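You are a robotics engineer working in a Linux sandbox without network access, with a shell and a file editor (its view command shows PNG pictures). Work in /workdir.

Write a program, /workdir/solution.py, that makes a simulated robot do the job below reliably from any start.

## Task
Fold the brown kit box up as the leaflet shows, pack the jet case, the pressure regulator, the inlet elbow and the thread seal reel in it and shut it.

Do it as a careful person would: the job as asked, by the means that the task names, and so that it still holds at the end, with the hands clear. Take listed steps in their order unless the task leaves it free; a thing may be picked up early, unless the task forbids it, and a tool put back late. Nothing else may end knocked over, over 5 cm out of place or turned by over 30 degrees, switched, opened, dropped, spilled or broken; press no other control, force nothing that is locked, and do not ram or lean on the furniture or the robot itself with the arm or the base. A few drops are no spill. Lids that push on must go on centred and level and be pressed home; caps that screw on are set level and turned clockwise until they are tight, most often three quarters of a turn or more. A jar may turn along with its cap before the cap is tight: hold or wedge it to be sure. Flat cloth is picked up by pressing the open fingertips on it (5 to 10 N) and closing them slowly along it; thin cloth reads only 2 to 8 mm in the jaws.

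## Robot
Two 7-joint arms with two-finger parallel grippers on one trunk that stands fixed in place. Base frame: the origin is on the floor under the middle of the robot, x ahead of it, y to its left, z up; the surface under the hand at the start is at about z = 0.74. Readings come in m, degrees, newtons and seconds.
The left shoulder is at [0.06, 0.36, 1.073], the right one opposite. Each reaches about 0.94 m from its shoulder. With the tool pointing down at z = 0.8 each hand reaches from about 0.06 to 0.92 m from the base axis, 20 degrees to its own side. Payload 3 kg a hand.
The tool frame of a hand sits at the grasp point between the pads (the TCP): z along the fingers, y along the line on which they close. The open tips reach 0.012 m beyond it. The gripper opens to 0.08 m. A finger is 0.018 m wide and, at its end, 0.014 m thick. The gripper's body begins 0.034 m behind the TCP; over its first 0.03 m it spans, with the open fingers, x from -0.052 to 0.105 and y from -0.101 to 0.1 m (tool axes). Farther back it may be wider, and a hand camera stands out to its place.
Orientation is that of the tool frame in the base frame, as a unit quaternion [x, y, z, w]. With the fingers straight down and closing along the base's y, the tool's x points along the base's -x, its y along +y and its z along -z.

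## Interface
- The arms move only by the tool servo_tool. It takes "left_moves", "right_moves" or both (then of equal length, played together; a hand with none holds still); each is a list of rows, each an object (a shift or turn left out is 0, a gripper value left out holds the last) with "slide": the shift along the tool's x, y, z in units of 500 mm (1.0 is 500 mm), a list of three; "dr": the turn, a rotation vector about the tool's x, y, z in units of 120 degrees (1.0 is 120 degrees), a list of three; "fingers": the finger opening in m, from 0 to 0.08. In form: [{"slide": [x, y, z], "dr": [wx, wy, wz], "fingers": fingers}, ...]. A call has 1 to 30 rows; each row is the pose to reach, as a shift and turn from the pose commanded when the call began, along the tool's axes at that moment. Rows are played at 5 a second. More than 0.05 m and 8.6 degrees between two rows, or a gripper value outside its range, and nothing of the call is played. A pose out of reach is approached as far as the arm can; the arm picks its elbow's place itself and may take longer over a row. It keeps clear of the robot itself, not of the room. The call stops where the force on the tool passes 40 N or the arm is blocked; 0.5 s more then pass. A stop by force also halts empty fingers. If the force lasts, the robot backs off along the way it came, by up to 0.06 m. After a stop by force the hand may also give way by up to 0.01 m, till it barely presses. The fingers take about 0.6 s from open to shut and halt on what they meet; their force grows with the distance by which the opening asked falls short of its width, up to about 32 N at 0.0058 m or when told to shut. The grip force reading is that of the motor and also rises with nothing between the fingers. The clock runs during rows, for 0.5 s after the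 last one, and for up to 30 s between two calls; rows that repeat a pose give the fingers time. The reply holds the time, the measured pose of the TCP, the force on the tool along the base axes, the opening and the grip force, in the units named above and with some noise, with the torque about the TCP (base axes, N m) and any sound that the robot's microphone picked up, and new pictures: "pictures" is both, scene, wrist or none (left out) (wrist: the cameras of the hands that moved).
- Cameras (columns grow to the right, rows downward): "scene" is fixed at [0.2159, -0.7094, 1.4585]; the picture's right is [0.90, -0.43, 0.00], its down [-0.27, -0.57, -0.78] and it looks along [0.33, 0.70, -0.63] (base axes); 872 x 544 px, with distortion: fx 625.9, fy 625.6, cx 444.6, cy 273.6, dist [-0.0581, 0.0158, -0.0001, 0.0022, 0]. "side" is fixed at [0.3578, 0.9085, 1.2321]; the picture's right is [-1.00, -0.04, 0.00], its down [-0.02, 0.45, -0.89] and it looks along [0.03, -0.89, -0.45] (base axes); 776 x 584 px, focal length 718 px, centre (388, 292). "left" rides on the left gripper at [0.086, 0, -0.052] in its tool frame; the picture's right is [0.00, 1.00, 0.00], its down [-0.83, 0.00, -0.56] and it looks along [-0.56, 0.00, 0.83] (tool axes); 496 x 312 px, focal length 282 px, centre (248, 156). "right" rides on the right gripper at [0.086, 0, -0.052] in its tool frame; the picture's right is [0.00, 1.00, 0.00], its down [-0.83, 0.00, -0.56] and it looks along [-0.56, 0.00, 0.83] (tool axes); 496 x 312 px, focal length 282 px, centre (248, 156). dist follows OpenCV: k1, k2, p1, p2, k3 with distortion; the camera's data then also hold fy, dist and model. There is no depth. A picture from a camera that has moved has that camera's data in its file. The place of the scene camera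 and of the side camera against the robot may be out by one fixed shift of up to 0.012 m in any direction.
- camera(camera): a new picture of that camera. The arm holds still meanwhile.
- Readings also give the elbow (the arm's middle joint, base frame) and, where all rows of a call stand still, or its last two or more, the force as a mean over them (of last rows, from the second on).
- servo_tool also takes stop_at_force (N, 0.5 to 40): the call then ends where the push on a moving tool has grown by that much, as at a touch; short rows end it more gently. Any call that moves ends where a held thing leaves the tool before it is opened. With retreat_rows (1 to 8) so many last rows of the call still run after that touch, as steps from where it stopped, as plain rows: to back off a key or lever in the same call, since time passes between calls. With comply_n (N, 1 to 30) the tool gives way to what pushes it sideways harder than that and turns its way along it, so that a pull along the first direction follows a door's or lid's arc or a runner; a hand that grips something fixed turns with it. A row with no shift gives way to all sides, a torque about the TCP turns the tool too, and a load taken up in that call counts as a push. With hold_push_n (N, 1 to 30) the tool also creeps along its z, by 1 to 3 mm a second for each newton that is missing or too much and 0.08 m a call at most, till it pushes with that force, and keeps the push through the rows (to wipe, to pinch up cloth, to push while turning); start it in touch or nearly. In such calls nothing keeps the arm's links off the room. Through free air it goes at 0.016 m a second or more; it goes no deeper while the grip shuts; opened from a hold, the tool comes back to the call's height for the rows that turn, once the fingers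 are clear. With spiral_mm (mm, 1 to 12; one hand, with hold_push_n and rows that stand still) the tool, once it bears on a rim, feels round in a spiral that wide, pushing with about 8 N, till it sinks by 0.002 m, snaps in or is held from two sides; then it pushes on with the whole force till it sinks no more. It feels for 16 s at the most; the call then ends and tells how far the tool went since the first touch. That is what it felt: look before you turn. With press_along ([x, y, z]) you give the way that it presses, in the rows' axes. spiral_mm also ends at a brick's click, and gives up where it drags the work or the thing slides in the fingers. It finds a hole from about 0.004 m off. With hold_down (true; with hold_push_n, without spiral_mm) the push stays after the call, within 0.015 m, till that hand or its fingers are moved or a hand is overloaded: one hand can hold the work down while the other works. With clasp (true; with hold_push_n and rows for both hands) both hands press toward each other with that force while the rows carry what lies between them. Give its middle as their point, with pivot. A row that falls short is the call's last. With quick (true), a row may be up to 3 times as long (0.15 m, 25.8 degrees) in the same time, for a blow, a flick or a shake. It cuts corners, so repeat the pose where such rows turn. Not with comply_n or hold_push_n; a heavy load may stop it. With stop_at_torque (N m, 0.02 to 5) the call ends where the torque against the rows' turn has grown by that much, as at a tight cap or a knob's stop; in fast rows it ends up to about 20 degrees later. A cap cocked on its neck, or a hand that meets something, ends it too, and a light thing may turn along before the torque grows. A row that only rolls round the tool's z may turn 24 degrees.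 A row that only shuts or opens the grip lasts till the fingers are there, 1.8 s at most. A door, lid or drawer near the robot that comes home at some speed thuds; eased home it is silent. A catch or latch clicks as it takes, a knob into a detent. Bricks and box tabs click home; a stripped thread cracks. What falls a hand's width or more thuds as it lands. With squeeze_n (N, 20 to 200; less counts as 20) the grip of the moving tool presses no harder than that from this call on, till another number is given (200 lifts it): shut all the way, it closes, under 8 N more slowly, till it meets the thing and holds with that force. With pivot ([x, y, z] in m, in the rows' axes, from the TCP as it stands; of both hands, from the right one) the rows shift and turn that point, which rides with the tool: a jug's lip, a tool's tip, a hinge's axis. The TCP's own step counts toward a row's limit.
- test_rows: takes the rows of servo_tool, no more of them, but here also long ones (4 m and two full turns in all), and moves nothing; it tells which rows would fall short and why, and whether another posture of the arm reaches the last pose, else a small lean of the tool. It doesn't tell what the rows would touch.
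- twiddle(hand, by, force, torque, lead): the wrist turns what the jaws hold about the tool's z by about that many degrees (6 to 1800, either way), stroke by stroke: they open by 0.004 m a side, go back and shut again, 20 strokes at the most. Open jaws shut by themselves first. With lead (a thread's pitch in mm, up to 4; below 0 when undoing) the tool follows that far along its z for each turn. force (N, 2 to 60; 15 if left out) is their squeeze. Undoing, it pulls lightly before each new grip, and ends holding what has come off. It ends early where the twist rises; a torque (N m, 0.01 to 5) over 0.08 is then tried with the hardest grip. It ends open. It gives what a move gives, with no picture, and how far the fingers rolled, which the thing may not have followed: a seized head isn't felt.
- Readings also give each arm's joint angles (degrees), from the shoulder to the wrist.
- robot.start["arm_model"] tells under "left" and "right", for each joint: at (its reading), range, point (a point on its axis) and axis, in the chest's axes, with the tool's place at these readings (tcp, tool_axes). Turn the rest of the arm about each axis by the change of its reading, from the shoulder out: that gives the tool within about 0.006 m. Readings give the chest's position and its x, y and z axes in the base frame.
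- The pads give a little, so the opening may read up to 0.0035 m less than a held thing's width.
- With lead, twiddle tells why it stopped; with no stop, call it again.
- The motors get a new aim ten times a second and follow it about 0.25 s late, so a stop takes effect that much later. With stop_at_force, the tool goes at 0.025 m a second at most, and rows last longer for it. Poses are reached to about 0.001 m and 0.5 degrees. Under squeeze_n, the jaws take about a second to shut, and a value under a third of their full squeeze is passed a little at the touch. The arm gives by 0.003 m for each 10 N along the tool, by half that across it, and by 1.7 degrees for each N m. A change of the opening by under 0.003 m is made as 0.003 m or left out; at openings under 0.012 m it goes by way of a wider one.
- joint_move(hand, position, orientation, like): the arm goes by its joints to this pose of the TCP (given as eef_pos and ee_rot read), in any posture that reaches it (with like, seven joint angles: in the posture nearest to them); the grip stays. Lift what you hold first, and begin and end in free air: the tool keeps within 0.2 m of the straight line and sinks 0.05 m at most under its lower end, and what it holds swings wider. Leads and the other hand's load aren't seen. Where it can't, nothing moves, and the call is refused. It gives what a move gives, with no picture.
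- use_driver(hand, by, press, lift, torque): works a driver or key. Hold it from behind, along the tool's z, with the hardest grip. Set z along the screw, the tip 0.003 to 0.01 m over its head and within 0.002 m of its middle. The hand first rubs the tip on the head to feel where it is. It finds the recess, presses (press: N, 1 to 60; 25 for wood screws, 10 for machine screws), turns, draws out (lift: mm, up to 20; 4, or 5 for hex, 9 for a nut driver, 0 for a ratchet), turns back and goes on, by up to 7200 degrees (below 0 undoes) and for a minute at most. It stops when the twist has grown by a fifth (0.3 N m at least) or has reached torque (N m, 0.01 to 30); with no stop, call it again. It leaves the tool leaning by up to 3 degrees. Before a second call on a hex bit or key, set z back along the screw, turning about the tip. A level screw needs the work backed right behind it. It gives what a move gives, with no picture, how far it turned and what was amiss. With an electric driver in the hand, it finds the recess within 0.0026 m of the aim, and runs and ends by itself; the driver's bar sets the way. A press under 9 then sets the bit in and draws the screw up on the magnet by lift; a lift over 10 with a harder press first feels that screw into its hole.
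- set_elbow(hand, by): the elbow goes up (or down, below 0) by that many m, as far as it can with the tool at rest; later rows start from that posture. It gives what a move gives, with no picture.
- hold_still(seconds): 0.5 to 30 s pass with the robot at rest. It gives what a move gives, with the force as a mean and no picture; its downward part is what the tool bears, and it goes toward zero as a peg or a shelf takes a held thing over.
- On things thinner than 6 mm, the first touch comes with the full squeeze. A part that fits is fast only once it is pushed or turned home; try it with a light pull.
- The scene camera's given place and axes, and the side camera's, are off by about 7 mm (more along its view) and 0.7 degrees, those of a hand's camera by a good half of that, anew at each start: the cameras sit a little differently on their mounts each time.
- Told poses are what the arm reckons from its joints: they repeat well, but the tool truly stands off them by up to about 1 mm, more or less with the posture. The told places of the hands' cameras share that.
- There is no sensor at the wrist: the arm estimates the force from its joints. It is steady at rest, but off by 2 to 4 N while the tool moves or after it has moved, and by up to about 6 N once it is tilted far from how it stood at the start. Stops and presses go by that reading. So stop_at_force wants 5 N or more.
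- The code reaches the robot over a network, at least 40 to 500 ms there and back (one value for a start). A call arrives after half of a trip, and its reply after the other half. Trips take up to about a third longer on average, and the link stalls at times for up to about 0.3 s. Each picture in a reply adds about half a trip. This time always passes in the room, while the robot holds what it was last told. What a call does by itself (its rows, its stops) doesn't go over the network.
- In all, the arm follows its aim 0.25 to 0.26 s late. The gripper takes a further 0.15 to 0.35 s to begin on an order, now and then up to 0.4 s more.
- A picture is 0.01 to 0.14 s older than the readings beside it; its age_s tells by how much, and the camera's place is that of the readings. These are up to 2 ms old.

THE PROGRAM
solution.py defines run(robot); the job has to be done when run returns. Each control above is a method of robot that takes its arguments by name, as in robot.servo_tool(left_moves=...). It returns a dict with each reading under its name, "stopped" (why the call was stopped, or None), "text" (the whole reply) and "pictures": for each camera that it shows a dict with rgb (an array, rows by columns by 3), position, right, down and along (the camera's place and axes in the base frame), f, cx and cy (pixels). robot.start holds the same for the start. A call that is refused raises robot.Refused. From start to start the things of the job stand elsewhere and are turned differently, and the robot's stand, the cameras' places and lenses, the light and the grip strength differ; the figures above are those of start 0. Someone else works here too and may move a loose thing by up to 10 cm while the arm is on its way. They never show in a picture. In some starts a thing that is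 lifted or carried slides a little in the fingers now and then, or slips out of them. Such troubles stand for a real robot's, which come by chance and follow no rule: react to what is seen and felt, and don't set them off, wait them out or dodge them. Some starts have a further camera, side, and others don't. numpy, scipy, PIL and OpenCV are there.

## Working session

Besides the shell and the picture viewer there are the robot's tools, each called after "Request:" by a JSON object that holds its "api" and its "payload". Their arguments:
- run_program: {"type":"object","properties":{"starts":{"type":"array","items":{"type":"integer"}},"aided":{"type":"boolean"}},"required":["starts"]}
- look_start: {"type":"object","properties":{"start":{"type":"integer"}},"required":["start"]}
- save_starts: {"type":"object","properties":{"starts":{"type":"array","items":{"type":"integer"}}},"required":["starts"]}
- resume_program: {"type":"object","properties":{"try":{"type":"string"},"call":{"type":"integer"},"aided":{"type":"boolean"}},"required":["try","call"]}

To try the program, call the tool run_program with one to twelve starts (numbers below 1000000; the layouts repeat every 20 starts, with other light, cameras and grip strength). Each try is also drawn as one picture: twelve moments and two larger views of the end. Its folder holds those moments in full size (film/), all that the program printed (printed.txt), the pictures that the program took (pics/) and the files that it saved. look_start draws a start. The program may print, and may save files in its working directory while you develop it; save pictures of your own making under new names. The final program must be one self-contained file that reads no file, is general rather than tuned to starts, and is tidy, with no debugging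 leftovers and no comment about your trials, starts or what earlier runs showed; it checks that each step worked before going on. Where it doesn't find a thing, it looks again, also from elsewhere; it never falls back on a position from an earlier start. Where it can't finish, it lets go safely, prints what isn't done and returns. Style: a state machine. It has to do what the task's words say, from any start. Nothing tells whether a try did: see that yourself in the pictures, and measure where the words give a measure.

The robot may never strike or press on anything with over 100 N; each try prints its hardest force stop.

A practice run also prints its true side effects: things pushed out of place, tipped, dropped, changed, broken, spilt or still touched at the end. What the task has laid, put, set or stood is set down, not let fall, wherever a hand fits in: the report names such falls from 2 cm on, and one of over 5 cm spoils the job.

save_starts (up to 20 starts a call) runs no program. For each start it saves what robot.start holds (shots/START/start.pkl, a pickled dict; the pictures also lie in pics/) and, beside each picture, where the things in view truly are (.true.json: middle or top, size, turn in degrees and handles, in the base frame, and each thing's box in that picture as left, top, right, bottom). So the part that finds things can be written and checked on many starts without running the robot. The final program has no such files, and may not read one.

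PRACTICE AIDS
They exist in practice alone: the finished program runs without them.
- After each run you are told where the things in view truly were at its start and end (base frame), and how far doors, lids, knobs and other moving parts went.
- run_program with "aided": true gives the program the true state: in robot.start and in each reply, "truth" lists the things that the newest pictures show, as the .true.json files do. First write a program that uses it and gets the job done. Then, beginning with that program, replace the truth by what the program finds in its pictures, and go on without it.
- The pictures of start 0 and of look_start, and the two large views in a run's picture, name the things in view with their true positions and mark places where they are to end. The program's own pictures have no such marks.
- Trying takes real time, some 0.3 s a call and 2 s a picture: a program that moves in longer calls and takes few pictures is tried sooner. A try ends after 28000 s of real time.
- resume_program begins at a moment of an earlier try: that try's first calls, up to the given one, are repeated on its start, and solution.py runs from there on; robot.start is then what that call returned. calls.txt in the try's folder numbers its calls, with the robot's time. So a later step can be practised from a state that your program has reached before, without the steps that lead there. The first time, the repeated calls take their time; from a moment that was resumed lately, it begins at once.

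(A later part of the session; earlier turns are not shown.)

```bash
cd /workdir; cat p3_vision.py p4_site.py
```

```text
# ---------------------------------------------------------------- pictures

CAMERA_PLACE = vec(0.086, 0, -0.052)                            # a hand camera in its tool frame
CAMERA_AXES = np.array([(0, 1, 0), (-0.83, 0, -0.56), (-0.56, 0, 0.83)]).T
MOUNT_ERROR = [0.003, 0.003, 0.006, 0.006, 0.006, 0.006]       # m and rad, in the camera's axes


class View:
    """One picture of a hand camera.  mounts holds the measured error of each camera's mount."""

    def __init__(self, picture, hand, mounts, opening):
        self.hand, self.mounts = hand, mounts
        self.told_place = np.array(picture['position'], float)
        self.told_axes = np.column_stack([picture[k] for k in ('right', 'down', 'along')])
        self.focal = vec(picture['f'], picture.get('fy', picture['f']))
        self.middle = vec(picture['cx'], picture['cy']) - 0.5
        self.dist = picture.get('dist')
        self.rgb = cv2.GaussianBlur(np.asarray(picture['rgb'], np.float32), (0, 0), 0.6)
        self.shape = self.rgb.shape[:2]
        red, green, blue = np.moveaxis(self.rgb + 1, 2, 0)
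        self.warmth = np.log(red / green)
        self.yellow = np.log(green / blue)
        self.table = (self.warmth < -0.33) & (self.yellow > -0.03)
        self.card = (self.warmth > 0.04) & (self.warmth < 0.62) & (self.yellow > 0.1) & (self.yellow < 0.8)
        self.contrast = red - 0.8 * green
        self.clear = self.past_fingers(opening)

    def past_fingers(self, opening):
        """Mask of the pixels that the hand's own fingers leave free."""
        mask = np.ones(self.shape, np.uint8)
        for s in (1, -1):
            corners = np.array([(x, s * (opening / 2 + y), z) for z, wide, thick in ((0.016, 0.012, 0.018), (-0.025, 0.017, 0.035))
                                for x in (-wide, wide) for y in (-0.005, thick)])
            local = (corners - CAMERA_PLACE) @ CAMERA_AXES
            cv2.fillConvexPoly(mask, cv2.convexHull(np.int32(local[:, :2] / local[:, 2:] * self.focal + self.middle)), 0)
        return mask.astype(bool)

    def camera(self, mount=None):
        mount = self.mounts[self.hand] if mount is None else mount
        return self.told_place + self.told_axes @ mount[:3], self.told_axes @ cv2.Rodrigues(mount[3:])[0]

    def project(self, points, mount=None):
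        """Pixels of base-frame points, and how far in front of the camera they are."""
        place, axes = self.camera(mount)
        local = (points - place) @ axes
        flat = local[..., :2] / np.maximum(local[..., 2:], 0.005)
        if self.dist is not None:
            k1, k2, p1, p2, k3 = self.dist
            x, y = np.moveaxis(flat, -1, 0)
            r2 = np.minimum(x * x + y * y, 2.0)
            k = 1 + r2 * (k1 + r2 * (k2 + r2 * k3))
            flat = np.stack([x * k + 2 * p1 * x * y + p2 * (r2 + 2 * x * x),
                             y * k + 2 * p2 * x * y + p1 * (r2 + 2 * y * y)], -1)
        return flat * self.focal + self.middle, local[..., 2]

    def ground(self):
        """Where each pixel's ray meets the plane of the table top."""
        place, axes = self.camera()
        flat = (np.stack(np.indices(self.shape)[::-1], -1) - self.middle) / self.focal
        rays = flat @ axes[:, :2].T + axes[:, 2]
        return place + rays * (TABLE - place[2]) / np.minimum(rays[..., 2:], -0.01)

    def silhouette(self, box):
        """Mask of the pixels that the box would cover."""
        place, axes = self.camera()
        mask = np.zeros(self.shape, np.uint8)
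        for slab in box.slabs().values():
            faces = [clip_behind(face, place + 0.02 * axes[:, 2], axes[:, 2]) for face in slab]
            corners = np.vstack(faces)
            if len(corners) >= 3:
                hull = cv2.convexHull(np.int32(self.project(corners)[0] * 16))
                cv2.fillConvexPoly(mask, hull, 1, shift=4)
        return mask


def clip_behind(polygon, point, normal):
    """The part of a polygon that lies in front of a plane."""
    ahead = (polygon - point) @ normal
    if ahead.min() >= 0:
        return polygon
    kept = []
    for a, b, da, db in zip(polygon, np.roll(polygon, -1, axis=0), ahead, np.roll(ahead, -1)):
        if da >= 0:
            kept.append(a)
        if da * db < 0:
            kept.append(a + (b - a) * da / (da - db))
    return np.array(kept).reshape(-1, 3)


def sample(image, pixels, outside=0.0):
    pixels = np.float32(pixels)
    return cv2.remap(np.float32(image), pixels[..., 0], pixels[..., 1], cv2.INTER_LINEAR, borderValue=outside)


def match_outline(view, box, reach, unknown=()):
    """Pair points of the model's outline with card-to-table edges up to reach metres away.

    Returns, for each panel: flat points, edge pixels, edge normals, metres per pixel."""
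    mask = view.silhouette(box)
    matches = {}
    for name, (axes, shift) in box.frames().items():
        rim = RIMS[name]
        flat = np.stack([np.concatenate([rim, np.full(rim.shape[:2] + (1,), z)], -1) for z in (0, CARD)], 1)
        pixels, depth = view.project(flat @ axes.T + shift)
        along = pixels[:, 0, 1] - pixels[:, 0, 0]
        normal = along[:, ::-1] * (1, -1) / (np.linalg.norm(along, axis=1, keepdims=True) + 1e-9)
        rows = np.tile(np.arange(len(rim)), 2)
        normal = np.vstack([normal, -normal])
        face = np.argmax(np.einsum('nfk,nk->nf', pixels[rows, :, 0], normal), axis=1)
        flat, pixels, depth = flat[rows, face, 0], pixels[rows, face, 0], depth[rows, face, 0]
        probe = sample(mask, pixels[:, None] + normal[:, None] * vec(-3.5, -1.5, 2, 4)[:, None], 0.5)
        keep = (probe[:, :2].min(1) > 0.6) & (probe[:, 2:].max(1) < 0.4) & (depth > 0.04)
        if not keep.any() or hangs_on(name, unknown):
            continue
        flat, pixels, normal, scale = flat[keep], pixels[keep], normal[keep], depth[keep] / view.focal[0]
        span = int(reach / scale.min()) + 6
        steps = np.arange(-span, span + 1)
        line = pixels[:, None] + normal[:, None] * steps[:, None]
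        contrast, card, table = (sample(image, line) for image in (view.contrast, view.card, view.table))
        before, after = contrast[:, 4:-5], contrast[:, 5:-4]
        edge = ((before > 0) & (after <= 0) & (np.maximum(card[:, :-9], card[:, 2:-7]) > 0.5)
                & (np.minimum(table[:, 7:-2], table[:, 9:]) > 0.5))
        offset = steps[4:-5] + before / np.maximum(before - after, 1e-6)
        distance = np.where(edge, np.abs(offset), np.inf)
        best = np.argmin(distance, axis=1)
        rows = np.arange(len(best))
        found = distance[rows, best] <= reach / scale + 1
        if found.any():
            seen = pixels + normal * offset[rows, best][:, None]
            matches[name] = (flat[found], seen[found], normal[found], scale[found])
    return matches


def fit_box(views, box, slack, reaches=(0.012, 0.006, 0.003, 0.002), calibrate=(), unknown=()):
    """Adjust the entries of box.state named in slack (name: expected error) to the pictures.

    The mounts of the hands in calibrate are adjusted along with them; panels that hang on an unknown
    crease are left out.  Returns the box and the number of edge points that agree."""
    names = list(slack)
    mounts = views[0].mounts
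    spread = np.concatenate([list(slack.values())] + [MOUNT_ERROR for _ in calibrate])
    prior = np.concatenate([[box.state[n] for n in names]] + [np.zeros(6) for _ in calibrate])
    values = np.concatenate([prior[:len(names)]] + [mounts[hand] for hand in calibrate])

    def unpack(v):
        own = dict(zip(calibrate, v[len(names):].reshape(-1, 6)))
        return box.but(dict(zip(names, v))), own

    def misfit(v):
        model, own = unpack(v)
        frames = model.frames()
        parts = [np.zeros(0)]
        for view, found in zip(views, matches):
            if found:
                points = np.vstack([m[0] @ frames[n][0].T + frames[n][1] for n, m in found.items()])
                seen, normal, scale = (np.concatenate([m[k] for m in found.values()]) for k in (1, 2, 3))
                gap = np.sum((view.project(points, own.get(view.hand))[0] - seen) * normal, axis=1)
                parts.append(gap * scale / np.hypot(0.0005, 0.6 * scale))
        return np.concatenate(parts)

    for reach in reaches:
        matches = [match_outline(view, unpack(values)[0], reach, unknown) for view in views]
        for _ in range(3):
            gaps = misfit(values)
            slopes = np.column_stack([(misfit(values + step) - gaps) / 0.01 for step in np.diag(spread * 0.01)])
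            weights = 0.2 / (1 + (gaps / max(1.5, reach / 0.002)) ** 2) ** 2
            normal = slopes.T @ (slopes * weights[:, None]) + np.eye(len(values))
            pull = slopes.T @ (weights * gaps) + (values - prior) / spread
            values = values - spread * np.linalg.solve(normal, pull)
        mounts.update(unpack(values)[1])
    return unpack(values)[0], int(np.sum(np.abs(misfit(values)) < 2))


def angles(name, low, high):
    return [{name: float(angle)} for angle in range(low, high + 1, 3)]


def likeliest(views, box, candidates, site):
    """The change of crease angles that explains the pictures best; of equally good ones, the smallest."""
    shapes = [box.but(changes) for changes in candidates]
    costs = vec(*[sum(abs(angle - box.state[name]) for name, angle in changes.items()) / 2 for changes in candidates])
    for view in views:
        bare = site.is_bare(view.ground())      # elsewhere, other things may have the colour of the card
        surely_card, surely_not = view.card & bare, np.where(bare, view.table, ~view.card)
        for k, shape in enumerate(shapes):
            costs[k] += np.count_nonzero(np.where(view.silhouette(shape), surely_not, surely_card) & view.clear)
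    return shapes[np.argmin(costs)]


def share_of_table(views, box):
    """The share of the model's silhouette in which the pictures show bare table."""
    masks = [(cv2.erode(view.silhouette(box), np.ones((5, 5))) > 0) & view.clear for view in views]
    return sum(view.table[mask].sum() for view, mask in zip(views, masks)) / max(1, sum(m.sum() for m in masks))


# ---------------------------------------------------------------- the table, the leaflet and the parts

class Grid:
    """A level raster: rows along the base's x, columns along its y."""

    def __init__(self, low, high, cell):
        self.low, self.cell = vec(*low), cell
        self.points = np.stack(np.meshgrid(*[np.arange(a, b, cell) for a, b in zip(low, high)], indexing='ij'), -1)
        self.shape = self.points.shape[:2]

    def pixels(self, view, height):
        points = np.concatenate([self.points, np.full(self.shape + (1,), TABLE + height)], -1)
        return view.project(points)[0]

    def index(self, points):
        """(column, row) of points, as OpenCV counts."""
        return ((np.asarray(points)[..., :2] - self.low) / self.cell)[..., ::-1]

    def paint(self, polygons):
        mask = np.zeros(self.shape, np.uint8)
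        for polygon in polygons:
            cv2.fillPoly(mask, [np.int32(self.index(polygon) * 16)], 1, shift=4)
        return mask

    def distance_to(self, mask):
        return cv2.distanceTransform(np.uint8(mask == 0), cv2.DIST_L2, 5) * self.cell

    def read(self, image, points):
        index = self.index(points)
        return sample(image, index if index.ndim == 3 else index.reshape(1, -1, 2)).reshape(index.shape[:-1])


ROOM = Grid((0.0, -0.95), (1.05, 0.95), 0.004)


def footprint(box):
    return [face for slab in box.slabs().values() for face in slab]


def rectangle(x0, x1, y0, y1):
    return np.array([(x0, y0, 0), (x1, y0, 0), (x1, y1, 0), (x0, y1, 0)], float)


def best_match(score, grid, outlines, band):
    """Slide each outline (polygons about the origin) over score; returns (merit, index, place)."""
    reach = max(np.abs(polygon[:, :2]).max() for outline in outlines for polygon in outline) + band
    half = int(reach / grid.cell) + 1
    stencil = Grid((-half * grid.cell,) * 2, ((half + 0.5) * grid.cell,) * 2, grid.cell)
    padded = cv2.copyMakeBorder(np.float32(score), half, half, half, half, cv2.BORDER_CONSTANT, value=0)
    best = (-np.inf, 0, None)
    for index, outline in enumerate(outlines):
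        inside = stencil.paint(outline)
        around = (stencil.distance_to(inside) < band) & (inside == 0)
        template = np.float32(inside / inside.sum() - around / around.sum()) / 2
        _, merit, _, (column, row) = cv2.minMaxLoc(cv2.matchTemplate(padded, template, cv2.TM_CCORR))
        if merit > best[0]:
            best = (merit, index, grid.points[row, column])
    return best


def search_box(views, shapes):
    """Look for the box anywhere on the table; shapes are its possible flips and turns."""
    score, seen = np.zeros(ROOM.shape), np.full(ROOM.shape, 1e-6)
    for view in views:
        pixels = ROOM.pixels(view, 0.3 * shapes[0].height())
        score += sample(view.clear * np.where(view.card, 1.0, np.where(view.table, -1.0, -0.4)), pixels)
        seen += sample(view.clear, pixels)
    shapes = [shape.but({'x': 0, 'y': 0}) for shape in shapes]
    merit, index, (x, y) = best_match(score / seen, ROOM, [footprint(shape) for shape in shapes], 0.03)
    if merit < 0.45:
        raise Trouble('the box is not to be seen')
    return shapes[index].but({'x': x, 'y': y})


class Site:
    """Where the table top and the leaflet's stand are."""

    def __init__(self, views, box):
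        green = np.uint8(np.any([sample(view.table & view.clear, ROOM.pixels(view, 0)) > 0.5 for view in views], 0))
        green = cv2.morphologyEx(green, cv2.MORPH_OPEN, np.ones((3, 3)))
        _, labels, stats, _ = cv2.connectedComponentsWithStats(green)
        large = np.isin(labels, 1 + np.flatnonzero(stats[1:, cv2.CC_STAT_AREA] > 0.25 * stats[1:, cv2.CC_STAT_AREA].max()))
        top = cv2.fillConvexPoly(np.zeros(ROOM.shape, np.uint8), cv2.convexHull(cv2.findNonZero(np.uint8(large))), 1)
        self.to_edge = ROOM.distance_to(top == 0)
        seen = np.any([sample(view.clear, ROOM.pixels(view, 0)) > 0.5 for view in views], 0)
        taken = (self.to_edge > 0.012) & seen & (green == 0) & (ROOM.distance_to(ROOM.paint(footprint(box))) > 0.008)
        core = cv2.morphologyEx(np.uint8(taken), cv2.MORPH_OPEN, np.ones((19, 19)))
        self.to_stand = ROOM.distance_to(taken & (ROOM.distance_to(core) < 0.04))

    def is_bare(self, points):
        return (ROOM.read(self.to_edge, points) > 0.008) & (ROOM.read(self.to_stand, points) > 0.008)

    def work_place(self, flip):
        """The pose in which both hands can work all round the box."""
        shape = Box(0, -0.06 * flip, 0, flip)
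        rim = np.vstack([np.linspace((x, -0.2, 0), (x, 0.33, 0), 40) for x in (-0.15, 0.15)])
        best = None
        for x in np.arange(0.38, 0.553, 0.004):
            points = shape.but({'x': x}).world(rim)
            cost = (abs(x - 0.54) + 30 * max(0, 0.065 - ROOM.read(self.to_stand, points).min())
                    + 6 * max(0, 0.015 - ROOM.read(self.to_edge - ROOM.distance_to(self.to_edge > 0), points).min()))
            if best is None or cost < best[0]:
                best = (cost, x)
        return shape.but({'x': best[1]})


def disc(radius):
    return np.array([(radius * cos(a), radius * sin(a), 0) for a in range(0, 360, 20)])


class Kind(NamedTuple):
    outline: list           # polygons, seen from above
    area: float
    seen_at: float          # height at which that outline shows
    period: float           # degrees after which it looks the same
    width: float            # between the fingers
    grips: list             # (point, direction in which the fingers close), in the outline's frame
    slot: tuple             # its place in the box
    across: bool            # there the fingers close along the box's x, else along its y


PARTS = {
    'jet case': Kind([rectangle(-0.03, 0.03, -0.018, 0.018)], 0.0023, 0.011, 180, 0.036,
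                     [((0, 0), 90)], (-0.043, -0.020), False),
    'pressure regulator': Kind([rectangle(-0.02, 0.02, -0.02, 0.02), rectangle(-0.033, 0.033, -0.007, 0.007)],
                               0.002, 0.016, 180, 0.040, [((0, 0), 90)], (0.041, -0.019), False),
    'inlet elbow': Kind([rectangle(-0.022, 0.022, -0.022, -0.003), rectangle(-0.022, -0.003, -0.022, 0.022)],
                        0.0013, 0.012, 360, 0.042, [((0, -0.008), 0), ((-0.008, 0), 90)], (-0.040, 0.036), True),
    'thread seal reel': Kind([disc(0.025)], 0.0022, 0.010, 1, 0.050,
                             [((0, 0), angle) for angle in range(0, 180, 15)], (0.036, 0.037), True)}


def foreign(view, box):
    """Mask of the pixels that show neither the table nor the box's card."""
    own = cv2.dilate(view.silhouette(box), np.ones((7, 7))) > 0
    card = view.card & own
    if card.sum() > 200:
        warmth, yellow = np.median(view.warmth[card]), np.median(view.yellow[card])
        card = own & (np.abs(view.warmth - warmth) < 0.09) & (np.abs(view.yellow - yellow) < 0.22)
    dim = view.rgb.max(2) < 0.3 * np.median(view.rgb.max(2))
    return (view.warmth > -0.25) & ~card & ~(dim & own) & view.clear


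def name_by_colour(warmth, yellow):
    if np.mean((warmth > 0.5) & (yellow < 0.2 * warmth)) > 0.1:
        return 'pressure regulator'
    if np.mean((yellow > 0.55) & (yellow > 2 * warmth)) > 0.3:
        return 'thread seal reel'
    if np.mean((warmth > 0.33) & (yellow < 1.3 * warmth)) > 0.12:
        return 'jet case'
    if np.mean(yellow > 0.15) > 0.4:
        return 'inlet elbow'
    return None


def match_part(kind, points):
    """How well a kind's outline covers a blob's points, and its place and turn then."""
    patch = Grid((-0.06, -0.06), (0.06, 0.06), 0.001)
    outside = patch.distance_to(patch.paint(kind.outline))
    centre = patch.points[outside == 0].mean(0)
    best = (np.inf, None, None)
    for turn in np.arange(0.0, kind.period, 2):
        axes = rot(Z, turn)[:2, :2]
        place = points.mean(0) - axes @ centre
        stray = np.sqrt(np.mean(patch.read(outside, np.clip((points - place) @ axes, -0.058, 0.058)) ** 2))
        if stray < best[0]:
            best = (stray, place, turn)
    return best


def find_parts(view, box, site, grid):
    """name: (misfit, place, turn) of each part that a picture shows within grid."""
    height = 0.011
    pixels = grid.pixels(view, height)
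    clear = sample(view.clear, pixels) > 0.99
    odd = np.uint8((sample(foreign(view, box), pixels) > 0.5) & site.is_bare(grid.points))
    odd = cv2.morphologyEx(odd, cv2.MORPH_OPEN, np.ones((2 * round(0.0028 / grid.cell) + 1,) * 2))
    warmth, yellow = sample(view.warmth, pixels), sample(view.yellow, pixels)
    camera = view.camera()[0]
    found = {}
    for contour in cv2.findContours(odd, cv2.RETR_EXTERNAL, cv2.CHAIN_APPROX_NONE)[0]:
        blob = cv2.fillPoly(np.zeros_like(odd), [contour], 1)
        whole = clear[cv2.dilate(blob, np.ones((3, 3))) > 0].all()
        blob = blob > 0
        name = name_by_colour(warmth[blob], yellow[blob])
        if name and whole and 0.5 < blob.sum() * grid.cell ** 2 / PARTS[name].area < 2.0:
            misfit, place, turn = match_part(PARTS[name], grid.points[blob])
            place = place + (camera[:2] - place) * (PARTS[name].seen_at - height) / (camera[2] - TABLE - height)
            if misfit < found.get(name, (0.006,))[0]:
                found[name] = (misfit, place, turn)
    return found
```

```bash
cd /workdir; cat cl.sh sm.py; python3 sm.py 070 | cut -c1-220 | head -120
```

```text
#!/bin/bash
# cl.sh RUN_startN firstcall lastcall [q] : compact log by call numbers
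awk -v a=$2 -v b=$3 '{n=$1; sub("#","",n); if(n+0>=a && n+0<=b) print}' runs/$1/log.txt | sed -E 's/ S[fn]=[^ ]+//g; s/ E[fn][FB]=[^ ]+//g; s/^ +//; s/  +/ /g; s/\[ /[/g; s/ \]/]/g; s/(-?[0-9]+)\.[0-9]? /\1 /g; s/(-?[0-9]+)\.[0-9]?\]/\1]/g; s/ \(the readings.*//; s/ t[0-9]+ / /' | if [ -z "$4" ]; then sed -E 's/ q\[[^]]*\]//'; else cat; fi | grep -E "${G:-.}" | cut -c1-${W:-160} | head -${N:-70}
# sm.py RUN : per start, per state: duration, max force, fits
import sys,re,glob,numpy as np
for d in sorted(glob.glob(f'runs/{sys.argv[1]}*')):
    L=open(d+'/log.txt').read().split('\n'); out=[]; cur=None
    for l in L:
        m=re.match(r'#(\d+) t(\d+) STATE (\w+)',l)
        if m: cur=[m[3],int(m[2]),0,0,0,int(m[1])]; out.append(cur); continue
        if cur is None: continue
        m=re.search(r'F\[([^\]]*)\]',l)
        if m: cur[2]=max(cur[2],np.linalg.norm([float(x) for x in m[1].split()]))
        if ' fit ' in l:
            cur[3]+=1; e=re.search(r'err\(([^)]*)\)',l)
            if e: cur[4]=max(cur[4],*[abs(float(x)) for x in e[1].split(',')[:2]])
    end=int(re.search(r' t(\d+)',[l for l in L if l][-1])[1]) if L[-2].startswith('#') else 0
    T=[c[1] for c in out]+[end]
    print(d[5:],' '.join(f"{c[0][:6]}#{c[5]}:{T[i+1]-c[1]}s/F{c[2]:.0f}/{c[3]}f/e{c[4]:.0f}" for i,c in enumerate(out) if T[i+1]-c[1]>4 and c[0] not in('survey','clear')))
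    for l in L:
        if re.search('TROUBLE|REFUSED|Error|txt',l) and not re.search(r"heard: click|can: row 1'|as much as was asked",l) and not ('txt' in l and ('passed its limit' in l or 'short by' in l and 0)): print('     ',l[:230])
070_start10 calibr#6:19s/F4/1f/e2 near_s#53:88s/F29/5f/e2 shift#96:25s/F3/1f/e2 far_si#109:81s/F31/5f/e1 ears#149:108s/F26/1f/e1 ears#191:9s/F3/1f/e1 front_#196:43s/F17/3f/e1 roll_o#214:43s/F27/1f/e0 back_w#233:117s/F24/
070_start11 calibr#6:15s/F2/1f/e1 near_s#60:71s/F31/5f/e1 shift#98:24s/F3/1f/e0 shift#108:5s/F2/1f/e1 far_si#112:71s/F31/5f/e1 ears#152:96s/F25/1f/e0 ears#193:8s/F2/1f/e1 front_#198:37s/F19/3f/e2 roll_o#215:41s/F29/1f/e1
      #26 t37   txt ['stopped in row 8 (left hand): the held thing left the tool; the commanded pose is now the measured one']
      #26 t37 TROUBLE clear stopped in row 8 (left hand): the held thing left the tool; the commanded pose is now the measured one ['clear', 'carry', 'move', 'play']
      #442 t838 TROUBLE pack the thread seal reel cannot be found ['pack', 'pick', 'search_parts']
      #475 t882 TROUBLE pack the thread seal reel cannot be found ['pack', 'pick', 'search_parts']
      #509 t928 TROUBLE pack the thread seal reel cannot be found ['pack', 'pick', 'search_parts']
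      #542 t972 TROUBLE pack the thread seal reel cannot be found ['pack', 'pick', 'search_parts']
      #575 t1016 TROUBLE pack the thread seal reel cannot be found ['pack', 'pick', 'search_parts']
070_start13 calibr#6:13s/F3/1f/e1 near_s#51:66s/F30/5f/e1 shift#88:20s/F3/1f/e1 far_si#101:66s/F31/5f/e1 ears#144:90s/F24/1f/e2 ears#185:8s/F2/1f/e1 front_#190:33s/F16/3f/e3 roll_o#207:30s/F9/1f/e2 front_#224:16s/F16/2f/
      #211 t366 TROUBLE roll_over stopped in row 1 (left hand): the force on the tool passed its limit at 40 N (the readings are from after the stop); the commanded pose is now the measured one ['roll_over', 'move', 'pla
      #259 t450 TROUBLE roll_over stopped in row 1 (left hand): the force on the tool passed its limit at 40 N (the readings are from after the stop); the commanded pose is now the measured one ['roll_over', 'move', 'pla
070_start14 calibr#6:15s/F4/1f/e1 near_s#39:72s/F30/5f/e1 shift#78:23s/F3/1f/e2 far_si#91:72s/F30/5f/e2 ears#131:98s/F23/1f/e1 ears#172:8s/F5/1f/e2 front_#177:39s/F16/3f/e2 roll_o#196:39s/F27/1f/e1 back_w#216:105s/F25/5f
070_start15 calibr#6:18s/F2/1f/e0 near_s#40:78s/F28/5f/e2 shift#76:23s/F4/1f/e0 far_si#89:79s/F30/5f/e1 ears#127:106s/F26/1f/e1 ears#168:9s/F3/1f/e1 front_#173:40s/F16/3f/e3 roll_o#190:50s/F26/1f/e2 back_w#214:115s/F25/5
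      #204 t437   txt ["right hand out of reach, approached as far as the arm can: row 1 (row 1: the arm can't take that pose from this posture; short by 0.0 m and 3.0 degrees)"]
070_start16 calibr#6:14s/F2/1f/e1 near_s#39:69s/F29/5f/e1 shift#81:22s/F2/1f/e2 far_si#94:67s/F27/5f/e2 ears#135:92s/F25/1f/e1 ears#176:8s/F2/1f/e1 front_#181:34s/F15/3f/e1 roll_o#198:27s/F2/1f/e2 front_#212:17s/F18/2f/e
      #200 t356 TROUBLE roll_over stopped in row 24 (right hand): the force on the tool passed its limit at 40 N (the readings are from after the stop); the commanded pose is now the measured one ['roll_over', 'move', 'p
      #273 t495 TROUBLE back_wall stopped in row 1 (right hand): the force on the tool passed its limit at 40 N (the readings are from after the stop); the commanded pose is now the measured one ['back_wall', 'take_flap'
070_start17 calibr#6:16s/F2/1f/e2 near_s#39:74s/F29/5f/e4 shift#77:23s/F3/1f/e2 far_si#90:71s/F28/5f/e3 ears#127:100s/F22/1f/e2 ears#168:9s/F4/1f/e2 front_#173:38s/F15/3f/e2 roll_o#190:40s/F29/1f/e1 back_w#209:89s/F22/4f
070_start8 calibr#6:16s/F3/1f/e0 near_s#29:75s/F30/5f/e1 shift#66:23s/F3/1f/e1 far_si#79:75s/F30/5f/e1 ears#117:103s/F25/1f/e1 ears#158:8s/F3/1f/e1 front_#163:62s/F14/4f/e2 roll_o#191:48s/F26/1f/e2 back_w#214:116s/F23/5f
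      #438 t919 TROUBLE raise_lid stopped in row 1 (right hand): the force on the tool passed its limit at 40 N (the readings are from after the stop); the commanded pose is now the measured one ['raise_lid', 'take_flap'
```

```bash
cd /workdir; N=110 W=200 ./cl.sh 070_start13 190 275
```

```text
#190 fit n301 sh0.001 (0.527,-0.059,1.6) err(-1.1,0.9,0.6) tilt0
#190 STATE front_wall
#191 s l [-20 279 172] F[1 -0 -1] w0
#191 s r [-19 -159 173] F[-0 -0 1] w0
#193 fit n308 sh0.001 (0.527,-0.059,1.5) err(-1.3,0.9,0.5) tilt0
#194 s l [-5 164 119] F[1 -0 -0] w79
#195 s l [0 122 45] F[-1 0 -1] w79
#196 s l [-0 122 17] F[-4 1 15] w79
#197 s r [0 -200 183] F[-0 0 1] w0
#198 fit n142 sh0.004 (0.527,-0.061,1.5) err(-0.9,-0.8,0.5) tilt0 front=4 top=-2
#199 s r [0 -151 27] F[-0 -0 2] w80
#200 s r [0 -147 14] F[0 -0 1] w80
#201 s r [-0 -142 13] F[0 -4 1] w80
#202 s r [0 -141 14] F[0 -8 1] w80
#203 s r [-0 -25 85] F[-0 -2 3] w80 IW=13 WT=79 FW=54 LS=86
#205 s r [-0 -117 120] F[-0 -0 0] w80 IW=2 WT=40 FW=24
#206 s r [-0 -200 183] F[-0 1 1] w0 RS=87
#207 fit n149 sh0.002 (0.529,-0.062,1.5) err(0.5,-3.2,0.5) tilt0 front=26 top=89 inner=60/2
#207 STATE roll_over
#208 s r [0 -194 51] F[1 0 2] w59
#209 s r [-0 -67 29] F[-2 4 8] w24 IW=59 FW=90 WT=100 RFE=90 LFE=90 RS=90
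#210 s r [-0 -67 29] F[-1 5 5] w21 IW=62
#211 s r [-0 -68 29] F[-1 -0 1] w19 WT=97
#211 txt ['stopped in row 1 (left hand): the force on the tool passed its limit at 40 N
#211 TROUBLE roll_over stopped in row 1 (left hand): the force on the tool passed its limit at 40 N
#212 s r [-0 -68 29] F[-0 -0 1] w80 B[0.528, -0.066, 0.741]2 FW=65 IW=36 WT=65 LS=90
#213 s r [-57 -354 301] F[-0 -0 0] w80 LFE=87
#214 t r [-57 -354 301] F[-0 -1 0] w80
#214 txt ['right hand out of reach, approached as far as the arm can: row 1']
#215 s l [-1 125 17] F[-0 -0 2] w79
#216 s l [-0 125 31] F[0 1 1] w79
#217 s l [-36 483 299] F[0 -0 -0] w79 IW=32 WT=54 FW=49 RFE=87
#218 s l [-19 363 429] F[0 -0 -1] w0
#218 s r [-33 -234 429] F[-1 -0 1] w0
#219 s r [-34 -237 430] F[-1 -0 0] w0
#222 s l [0 362 410] F[1 0 -0] w0
#222 s r [-15 -237 411] F[-1 -0 1] w0
#224 fit n778 sh0.000 (0.528,-0.063,1.4) err(-0.1,1.7,-0.6) tilt0 front=46/49 top=86/54 inner=-3/32
#224 STATE roll_over
#224 STATE front_wall
#225 s l [-20 279 172] F[0 0 -2] w0
#225 s r [-19 -160 172] F[-0 -0 0] w0
#227 fit n322 sh0.000 (0.528,-0.064,1.7) err(-0.1,1.0,-0.3) tilt0 front=47/49 top=86/54 inner=-2/32
#228 s l [-5 164 142] F[0 0 0] w80
#229 s l [0 123 45] F[0 0 1] w80
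#230 s l [-0 123 17] F[-3 0 15] w80
#231 s r [-1 -200 183] F[0 0 1] w0
#232 fit n228 sh0.000 (0.529,-0.067,1.7) err(-0.4,-1.8,-0.3) tilt0 front=49 top=86/54 inner=-2/32
#232 STATE roll_over
#233 s r [-0 -194 57] F[2 -0 2] w59
#234 s r [1 -61 41] F[-6 13 31] w42 IW=121 FW=82 WT=4 RFE=91 LFE=91
#235 s r [1 -61 40] F[-6 15 28] w42
#236 s r [1 -62 37] F[-2 17 19] w40 IW=125 FW=84
#237 s r [0 -65 30] F[1 14 3] w36 B[0.529, -0.07, 0.742]1 IW=129 FW=87 WT=8
#238 s r [-0 -75 26] F[-0 -1 3] w7 B[0.528, -0.067, 0.743]1 FW=90 IW=123 WT=56
#240 s r [0 -74 29] F[-1 3 2] w7 IW=121 BW=2 WT=58
#242 s r [0 -74 30] F[-2 6 3] w8 IW=118 WT=62
#244 s r [0 -74 26] F[-3 4 6] w9 IW=115 WT=65
#246 s r [-0 -74 26] F[-1 1 1] w30 IW=108 BW=-0 WT=58
#247 s r [0 -74 96] F[0 -0 3] w80 IW=72 WT=34 FW=52 RFE=88 LFE=87
#248 s r [0 -74 68] F[-0 -0 13] w80 IW=82 WT=39 FW=49
#249 s r [0 -74 67] F[-3 -1 24] w80
#250 s r [0 -74 67] F[-4 -1 27] w80
#251 s r [-0 -74 72] F[1 -1 1] w80 IW=78
#252 s r [-0 -201 183] F[-1 1 1] w0 WT=34 IW=72
#253 fit n209 sh0.000 (0.528,-0.069,1.0) err(0.3,-1.3,-0.0) tilt0 front=49 top=88/34 inner=14/72
#253 STATE roll_over
#254 s r [0 -187 64] F[0 0 1] w80
#255 s r [-0 -70 27] F[-0 0 4] w23 FW=89 IW=107 WT=58 LFE=90
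#256 s r [0 -71 27] F[0 0 2] w20 IW=111
#257 s r [0 -73 27] F[-1 1 2] w16 IW=115
#258 s r [0 -74 27] F[-1 1 2] w12 IW=118 WT=61
#259 s r [-0 -73 27] F[-0 -1 2] w7
#259 txt ['stopped in row 1 (left hand): the force on the tool passed its limit at 40 N
#259 TROUBLE roll_over stopped in row 1 (left hand): the force on the tool passed its limit at 40 N
#260 s r [0 -73 27] F[-0 -0 1] w80 B[0.529, -0.074, 0.741]1 FW=57 IW=75 WT=35 LFE=87
#261 s r [-53 -350 298] F[-1 0 0] w80
#262 t r [-53 -350 299] F[-0 0 1] w80
#262 txt ['right hand out of reach, approached as far as the arm can: row 1']
#263 s l [-1 127 18] F[-0 -0 0] w80
#264 s l [-0 127 31] F[-0 0 0] w80
#265 s l [-40 490 299] F[2 0 -1] w80 IW=72 FW=52
#266 s l [-22 369 430] F[0 -1 1] w0
#266 s r [-32 -231 430] F[-2 -0 1] w0
#269 s l [-3 368 410] F[1 -0 0] w0
#269 s r [-12 -231 410] F[-0 -0 2] w0
#271 fit n882 sh0.000 (0.528,-0.072,0.3) err(-1.3,2.0,-0.7) tilt0 front=49/52 top=89/34 inner=-1/72
#271 STATE roll_over
#271 STATE front_wall
#272 s l [-20 279 172] F[1 1 0] w0
#272 s r [-19 -159 171] F[-0 -0 2] w0
#274 fit n315 sh0.000 (0.529,-0.073,0.7) err(-0.2,1.4,-0.3) tilt0 front=50/52 top=87/34 inner=14/72
#275 s l [-4 163 133] F[-0 -0 -1] w80
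```

```bash
cd /workdir; cat dev.py; cat build.py; ls runs/070_start13 runs/070_start13/film; ls runs/070_start13/pics | wc -l
```

```text
# ================= development harness
import pickle, base64, zlib, traceback, time
np.set_printoptions(precision=1, suppress=True, linewidth=200)
_LOG = open('log.txt', 'w')
class _Stop(BaseException): pass
class _Proxy:
    def __init__(s, robot, n): s._r = robot; s.n = n; s.start = robot.start; s.Refused = robot.Refused; s.T = {}; s.seen = {}; s.clock = robot.start['clock']; s.last = robot.start
    def __getattr__(s, name):
        f = getattr(s._r, name)
        def call(**k):
            pickle.dump(dict(_snap(_J), state=_ST[-1], site=None), _SN); _SN.flush()
            try: r = f(**k)
            except s.Refused as e:
                s.n += 1; log('REFUSED', name, e); raise
            s.n += 1; s.clock = r.get('clock', s.clock); s.last = r
            if name == 'camera': s.T.update({t['name'].replace('brown kit box ', ''): dict(t, n=s.n) for t in r.get('truth', [])})
            extra = [l for l in r['text'].split('\n') if l and not l.startswith(('left_', 'right_', 'left joints', 'right joints', 'chest', 'clock', 'stops'))]
            if name in ('servo_tool', 'joint_move', 'set_elbow'):
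                for h in HANDS:
                    if h + '_moves' in k or k.get('hand') == h:
                        p = vec(*r[h + '_eef_pos']); b = _J.box
                        F = vec(*r[h + '_force'])
                        _LOG.write(f"      #{s.n} t{s.clock:.0f} {name[2] if name[2]=='t' else name[0]} {h[0]} {(b.local(p) if b else p)*1000} F{F@b.axes() if b else F} w{r[h+'_gripper_width']*1000:.1f} q{[round(a) for a in r[h+'_joint angles']]}".replace(', ', ' ') + s.changes(r) + '\n')
            if extra and name != 'camera': log('  txt', str(extra)[:260])
            if name == 'camera' and k['camera'] != 'scene' and (PEEK == '1' or _ST[-1] in PEEK.split(',')): s.camera(camera='scene')
            return r
        return call
    def changes(s, r):
        out = ''
        for t in r.get('truth', []):
            n = t['name'].replace('brown kit box ', ''); v = t.get('now')
            if v is not None and abs(v - s.seen.get(n, 0)) > 2: s.seen[n] = v; out += ' ' + ''.join(w[0] for w in n.split()).upper() + f'={v:.0f}'
            if n == 'brown kit box':
                v = vec(*t['centre'], t['yaw'] / 1000 * 1.5)
                if np.abs(v - s.seen.get(n, 0)).max() > 0.0025: s.seen[n] = v; out += f" B{t['centre']}{t['yaw']}"
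        return out
def log(*a):
    _LOG.write(f'#{_P.n} t{_P.clock:.0f} ' + ' '.join(map(str, a)) + '\n'); _LOG.flush()
def _tname(k, flip):
    if isinstance(k, str): return {'front': 'front wall', 'top': 'wall top', 'inner': 'inner wall', 'back': 'back wall', 'lid': 'lid', 'flap': 'lid flap'}.get(k)
    side = 'right' if k[1] * flip > 0 else 'left'
    return side + {'side': ' side', 'wing': ' lid wing'}.get(k[0], (' front ear' if k[-1] < 0 else ' back ear'))
def _short(k): return k if isinstance(k, str) else k[0][0].upper() + ''.join('nf'[v > 0] if i == 0 else 'FB'[v > 0] for i, v in enumerate(k[1:]))
def report(tag, box, since):
    T = {n: t for n, t in _P.T.items() if t['n'] >= since}; B = T.get('brown kit box'); s = box.state
    out = f"{tag} ({s['x']:.3f},{s['y']:.3f},{s['yaw']:.1f})"
    if B: out += f" err({(s['x']-B['centre'][0])*1000:.1f},{(s['y']-B['centre'][1])*1000:.1f},{wrap(s['yaw']-B['yaw'],180):.1f}) tilt{B['tilt']}"
    for k in PANELS:
        t = T.get(_tname(k, box.flip), {}).get('now')
        if abs(s[k]) > 1.5 or (t is not None and abs(t) > 1.5): out += f" {_short(k)}={s[k]:.0f}" + ('' if t is None else f'/{t:.0f}')
    log(out)
_fit = fit_box
def fit_box(views, box, slack, *a, **k):
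    r = _fit(views, box, slack, *a, **k)
    if 'unknown' in k: return r
    report(f'  fit n{r[1]} sh{share_of_table(views, r[0]):.3f}', r[0], _P.n - len(views) * (2 if PEEK == '1' or _ST[-1] in PEEK.split(',') else 1) + 1)
    pickle.dump(dict(views=[v.pic for v in views], before=(box.state, box.flip), after=r[0].state, slack=slack, mounts=_J.mounts, T=_P.T), open(f'fit_{_P.n}.pkl', 'wb')) if KEEP else 0
    return r
_vinit = View.__init__
def _vi(s, picture, hand, mounts, opening): _vinit(s, picture, hand, mounts, opening); s.pic = (picture, hand, opening)
View.__init__ = _vi
_note = Skills.note_parts
def _np(self, views, grid):
    f = _note(self, views, grid)
    log('  parts', *[f"{n.split()[-1]}({p[0]:.3f},{p[1]:.3f},{a:.0f})" + (f"err{(p-_P.T[n]['centre'][:2])*1000}{wrap(a-_P.T[n]['yaw'],PARTS[n].period):.0f}" if n in _P.T else '') for n, (m, p, a) in f.items()])
    return f
Skills.note_parts = _np
_SN = open('snap.pkl', 'wb')
def _snap(self):
    d = {k: v for k, v in self.__dict__.items() if k not in ('arms', 'box', 'site', 'check', 'load')}
    return dict(d=d, box=self.box and (self.box.state, self.box.flip), site=self.site and self.site.__dict__, aim={h: tuple(p) for h, p in self.arms.aim.items()}, n=_P.n)
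def _wrap_state(name):
    f = getattr(Job, name)
    def g(self):
        S = dict(_snap(self), state=name)
        open(f'state_{_P.n}_{name}.b64', 'wb').write(base64.b64encode(zlib.compress(pickle.dumps(S))))
        log('STATE', name); _ST.append(name)
        if name in STOP_AT: raise _Stop()
        try: return f(self)
        except Trouble as e:
            log('TROUBLE', name, str(e)[:200], [f'{fr.name}' for fr in traceback.extract_tb(e.__traceback__)][1:5]); _P.troubles = getattr(_P, '_t', None)
            _TR.append(name)
            if len(_TR) > MAX_TROUBLE: raise _Stop()
            raise
    setattr(Job, name, g)
_TR = []; _ST = ['']
for _n in STEPS: _wrap_state(_n)
_Proxy._t = None
def run(robot):
    global _P, _J
    S = RESUME and pickle.loads(zlib.decompress(base64.b64decode(RESUME)))
    _P = _Proxy(robot, S['n'] if S else 0); _J = job = Job(_P); state = 'survey'
    if S:
        job.__dict__.update(S['d']); state = FROM or S['state']
        if S['box']: job.box = Box(0, 0, 0, S['box'][1]).but(S['box'][0])
        if S['site']: job.site = Site.__new__(Site); job.site.__dict__.update(S['site'])
        job.arms.aim = {h: Pose(*p) for h, p in S['aim'].items()}
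    try: job.run(state)
    except _Stop: print('stopped by harness', _TR)
    except Exception: log(traceback.format_exc()); print(traceback.format_exc()[-600:])
    log('END')
import sys,glob
# build.py [final] [stop=a,b] [resume=RUN:CALL] [from=state] [max=N] [keep=1]
A=dict((a.split('=')+[''])[:2] for a in sys.argv[1:])
src='\n\n'.join(open(f).read().rstrip('\n')+'\n' for f in('p1_base.py','p2_model.py','p3_vision.py','p4_site.py','p5_arms.py','p6_job.py'))
if 'final' not in A:
    R=None
    if 'resume' in A:
        r,n=A['resume'].split(':'); f=glob.glob(f'runs/{r}*/state_{n}_*.b64') or glob.glob(f'runs/{r}*/state_*_{n}.b64')
        if f: f=sorted(f,key=lambda x:int(x.split('state_')[1].split('_')[0]))[0]; print(f); R=open(f).read()
        else:
            import pickle,zlib,base64
            site=pickle.loads(zlib.decompress(base64.b64decode(open(sorted(glob.glob(f'runs/{r}/state_*.b64'))[-1]).read())))['site']
            fh=open(f'runs/{r}/snap.pkl','rb')
            while (S:=pickle.load(fh))['n']<int(n): pass
            S['site']=site; print(S['n'],S['state']); R=base64.b64encode(zlib.compress(pickle.dumps(S))).decode()
    src+=f"\nSTOP_AT={A.get('stop','').split(',')!r}\nMAX_TROUBLE={int(A.get('max',2))}\nKEEP={int(A.get('keep',1))}\nPEEK={A.get('peek','')!r}\nFROM={A.get('from')!r}\nRESUME={R!r}\n"+open('dev.py').read()
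    if 'extra' in A: src+=open(A['extra']).read()
open('solution.py','w').write(src); compile(src,'solution.py','exec')
runs/070_start13:
calls.txt
film
film.png
fit_101.pkl
fit_104.pkl
fit_111.pkl
fit_121.pkl
fit_131.pkl
fit_144.pkl
fit_149.pkl
fit_18.pkl
fit_190.pkl
fit_193.pkl
fit_198.pkl
fit_207.pkl
fit_224.pkl
fit_227.pkl
fit_232.pkl
fit_253.pkl
fit_271.pkl
fit_274.pkl
fit_279.pkl
fit_300.pkl
fit_54.pkl
fit_6.pkl
fit_61.pkl
fit_70.pkl
fit_77.pkl
fit_88.pkl
fit_93.pkl
log.txt
pics
printed.txt
snap.pkl
solution.py
state_0_survey.b64
state_101_far_side.b64
state_144_ears.b64
state_185_ears.b64
state_18_clear.b64
state_190_front_wall.b64
state_207_roll_over.b64
state_224_front_wall.b64
state_224_roll_over.b64
state_232_roll_over.b64
state_253_roll_over.b64
state_271_front_wall.b64
state_271_roll_over.b64
state_279_roll_over.b64
state_30_clear.b64
state_40_clear.b64
state_51_clear.b64
state_51_near_side.b64
state_6_calibrate.b64
state_88_shift.b64
state_98_shift.b64

runs/070_start13/film:
00_0s.png
01_26s.png
02_49s.png
03_75s.png
04_98s.png
05_126s.png
06_171s.png
07_213s.png
08_272s.png
09_347s.png
10_431s.png
11_531s.png
118
```

```bash
cd /workdir; N=50 W=170 ./cl.sh 070_start16 188 240; echo; N=30 W=170 ./cl.sh 070_start16 262 278
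```

```text
#188 s r [-0 -200 182] F[-0 -0 -0] w0
#189 fit n143 sh0.004 (0.489,-0.059,1.2) err(0.3,-0.4,0.2) tilt0 front=4 top=-2 inner=-2/-0
#190 s r [-0 -152 26] F[-0 -0 0] w79
#191 s r [-0 -148 14] F[0 -2 2] w79
#192 s r [-0 -142 14] F[-0 -6 3] w79
#193 s r [-0 -142 14] F[-1 -8 4] w79
#194 s r [0 -25 84] F[0 -2 0] w79 IW=11 WT=82 FW=54 LFE=86 RFE=86 LS=87
#196 s r [-0 -118 119] F[0 0 -1] w79 IW=1 WT=42 FW=25 LFE=83 RFE=83
#197 s r [-0 -199 182] F[0 0 -1] w0 RS=87
#198 fit n143 sh0.000 (0.490,-0.059,1.1) err(0.5,-0.9,0.1) tilt0 front=26 top=90 inner=75/1
#198 STATE roll_over
#199 s r [0 -194 50] F[0 1 -1] w60
#200 s r [0 -62 41] F[0 0 1] w30 WT=98 IW=35 FW=90 RFE=90 LFE=90 RS=90
#200 txt ['stopped in row 24 (right hand): the force on the tool passed its limit at 40 N
#200 TROUBLE roll_over stopped in row 24 (right hand): the force on the tool passed its limit at 40 N
#201 s r [0 -62 41] F[0 -0 -0] w79 IW=19 FW=63 WT=67 LS=90
#202 s r [-16 -361 299] F[1 -0 -1] w79 B[0.49, -0.056, 0.741]1 LFE=87
#203 t r [-15 -361 299] F[-0 -0 -0] w79
#203 txt ['right hand out of reach, approached as far as the arm can: row 1']
#204 s l [-0 125 17] F[-1 -0 0] w79
#205 s l [-0 126 31] F[-0 -0 -0] w79
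#206 s l [-0 479 299] F[0 -1 -0] w79 IW=17 WT=50 FW=45 RFE=87
#207 s l [17 359 429] F[-0 -0 0] w0
#207 s r [6 -241 429] F[0 -0 -1] w0
#210 s l [36 359 410] F[0 -0 0] w0
#210 s r [25 -241 410] F[-0 -1 -0] w0
#212 fit n611 sh0.000 (0.491,-0.054,1.0) err(1.2,1.7,-0.0) tilt0 front=42/45 top=73/50 inner=-2/17
#212 STATE roll_over
#212 STATE front_wall
#213 s l [-20 280 171] F[0 0 0] w0
#213 s r [-19 -159 172] F[-0 -0 0] w0
#215 fit n298 sh0.000 (0.490,-0.055,1.3) err(0.2,1.2,0.3) tilt0 front=43/45 top=70/50 inner=-3/17
#216 s l [-4 164 148] F[0 -0 -1] w79
#217 s l [-0 123 44] F[-0 -0 0] w79
#218 s l [-0 123 17] F[-3 0 17] w79
#219 s r [0 -200 182] F[1 1 -0] w0
#220 fit n138 sh0.000 (0.491,-0.056,1.0) err(1.1,0.1,-0.0) tilt0 front=44 top=70/50 inner=-3/17
#220 STATE roll_over
#221 s r [0 -194 57] F[0 1 -0] w60
#222 s r [-0 -68 27] F[-0 2 2] w24 IW=60 FW=90 WT=99 LFE=90 RFE=90
#223 s r [-0 -69 27] F[0 6 2] w20 IW=63
#224 s r [-0 -70 28] F[0 5 3] w18 IW=71 WT=92
#225 s r [0 -72 29] F[-0 1 4] w15 IW=84 WT=83
#226 s r [0 -75 29] F[-0 -4 8] w7 IW=109 WT=71
#228 s r [0 -75 29] F[0 0 2] w8 IW=104 WT=76
#230 s r [0 -75 29] F[-1 2 2] w9 IW=98 WT=82
#231 txt ['heard: click, click']
#232 s r [-0 -75 29] F[1 -0 -1] w30
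#233 s r [-0 -74 96] F[0 0 -0] w79
#234 s r [-0 -74 68] F[-2 0 15] w79 IW=95

#262 s l [49 295 14] F[-0 4 4] w60
#263 s l [49 287 14] F[0 4 5] w60
#264 s l [49 286 14] F[-0 8 6] w61
#265 s l [49 285 13] F[-0 13 4] w61
#266 s l [50 284 14] F[0 17 3] w62
#267 s l [49 296 62] F[0 -0 0] w60 LF=30
#268 s l [-0 330 141] F[0 0 0] w0
#269 fit n132 sh0.000 (0.491,-0.056,0.5) err(0.2,2.2,-0.5) tilt0 front=86 top=88 inner=91/84 flap=28/30
#270 s l [49 298 16] F[0 0 0] w60
#271 s l [49 247 45] F[0 2 0] w60 LF=86
#272 s l [49 276 30] F[0 0 -1] w30 LF=64
#273 s l [49 276 31] F[0 1 0] w2 LF=90
#273 txt ['stopped in row 1 (right hand): the force on the tool passed its limit at 40 N
#273 TROUBLE back_wall stopped in row 1 (right hand): the force on the tool passed its limit at 40 N
#274 s l [49 276 31] F[0 -0 0] w79 LF=45
#275 s l [-7 476 299] F[0 -0 -0] w79
#276 s r [-11 152 18] F[0 1 0] w79
#277 s r [-11 152 31] F[0 0 -2] w79
#278 s r [-14 -364 299] F[1 0 -1] w79
```

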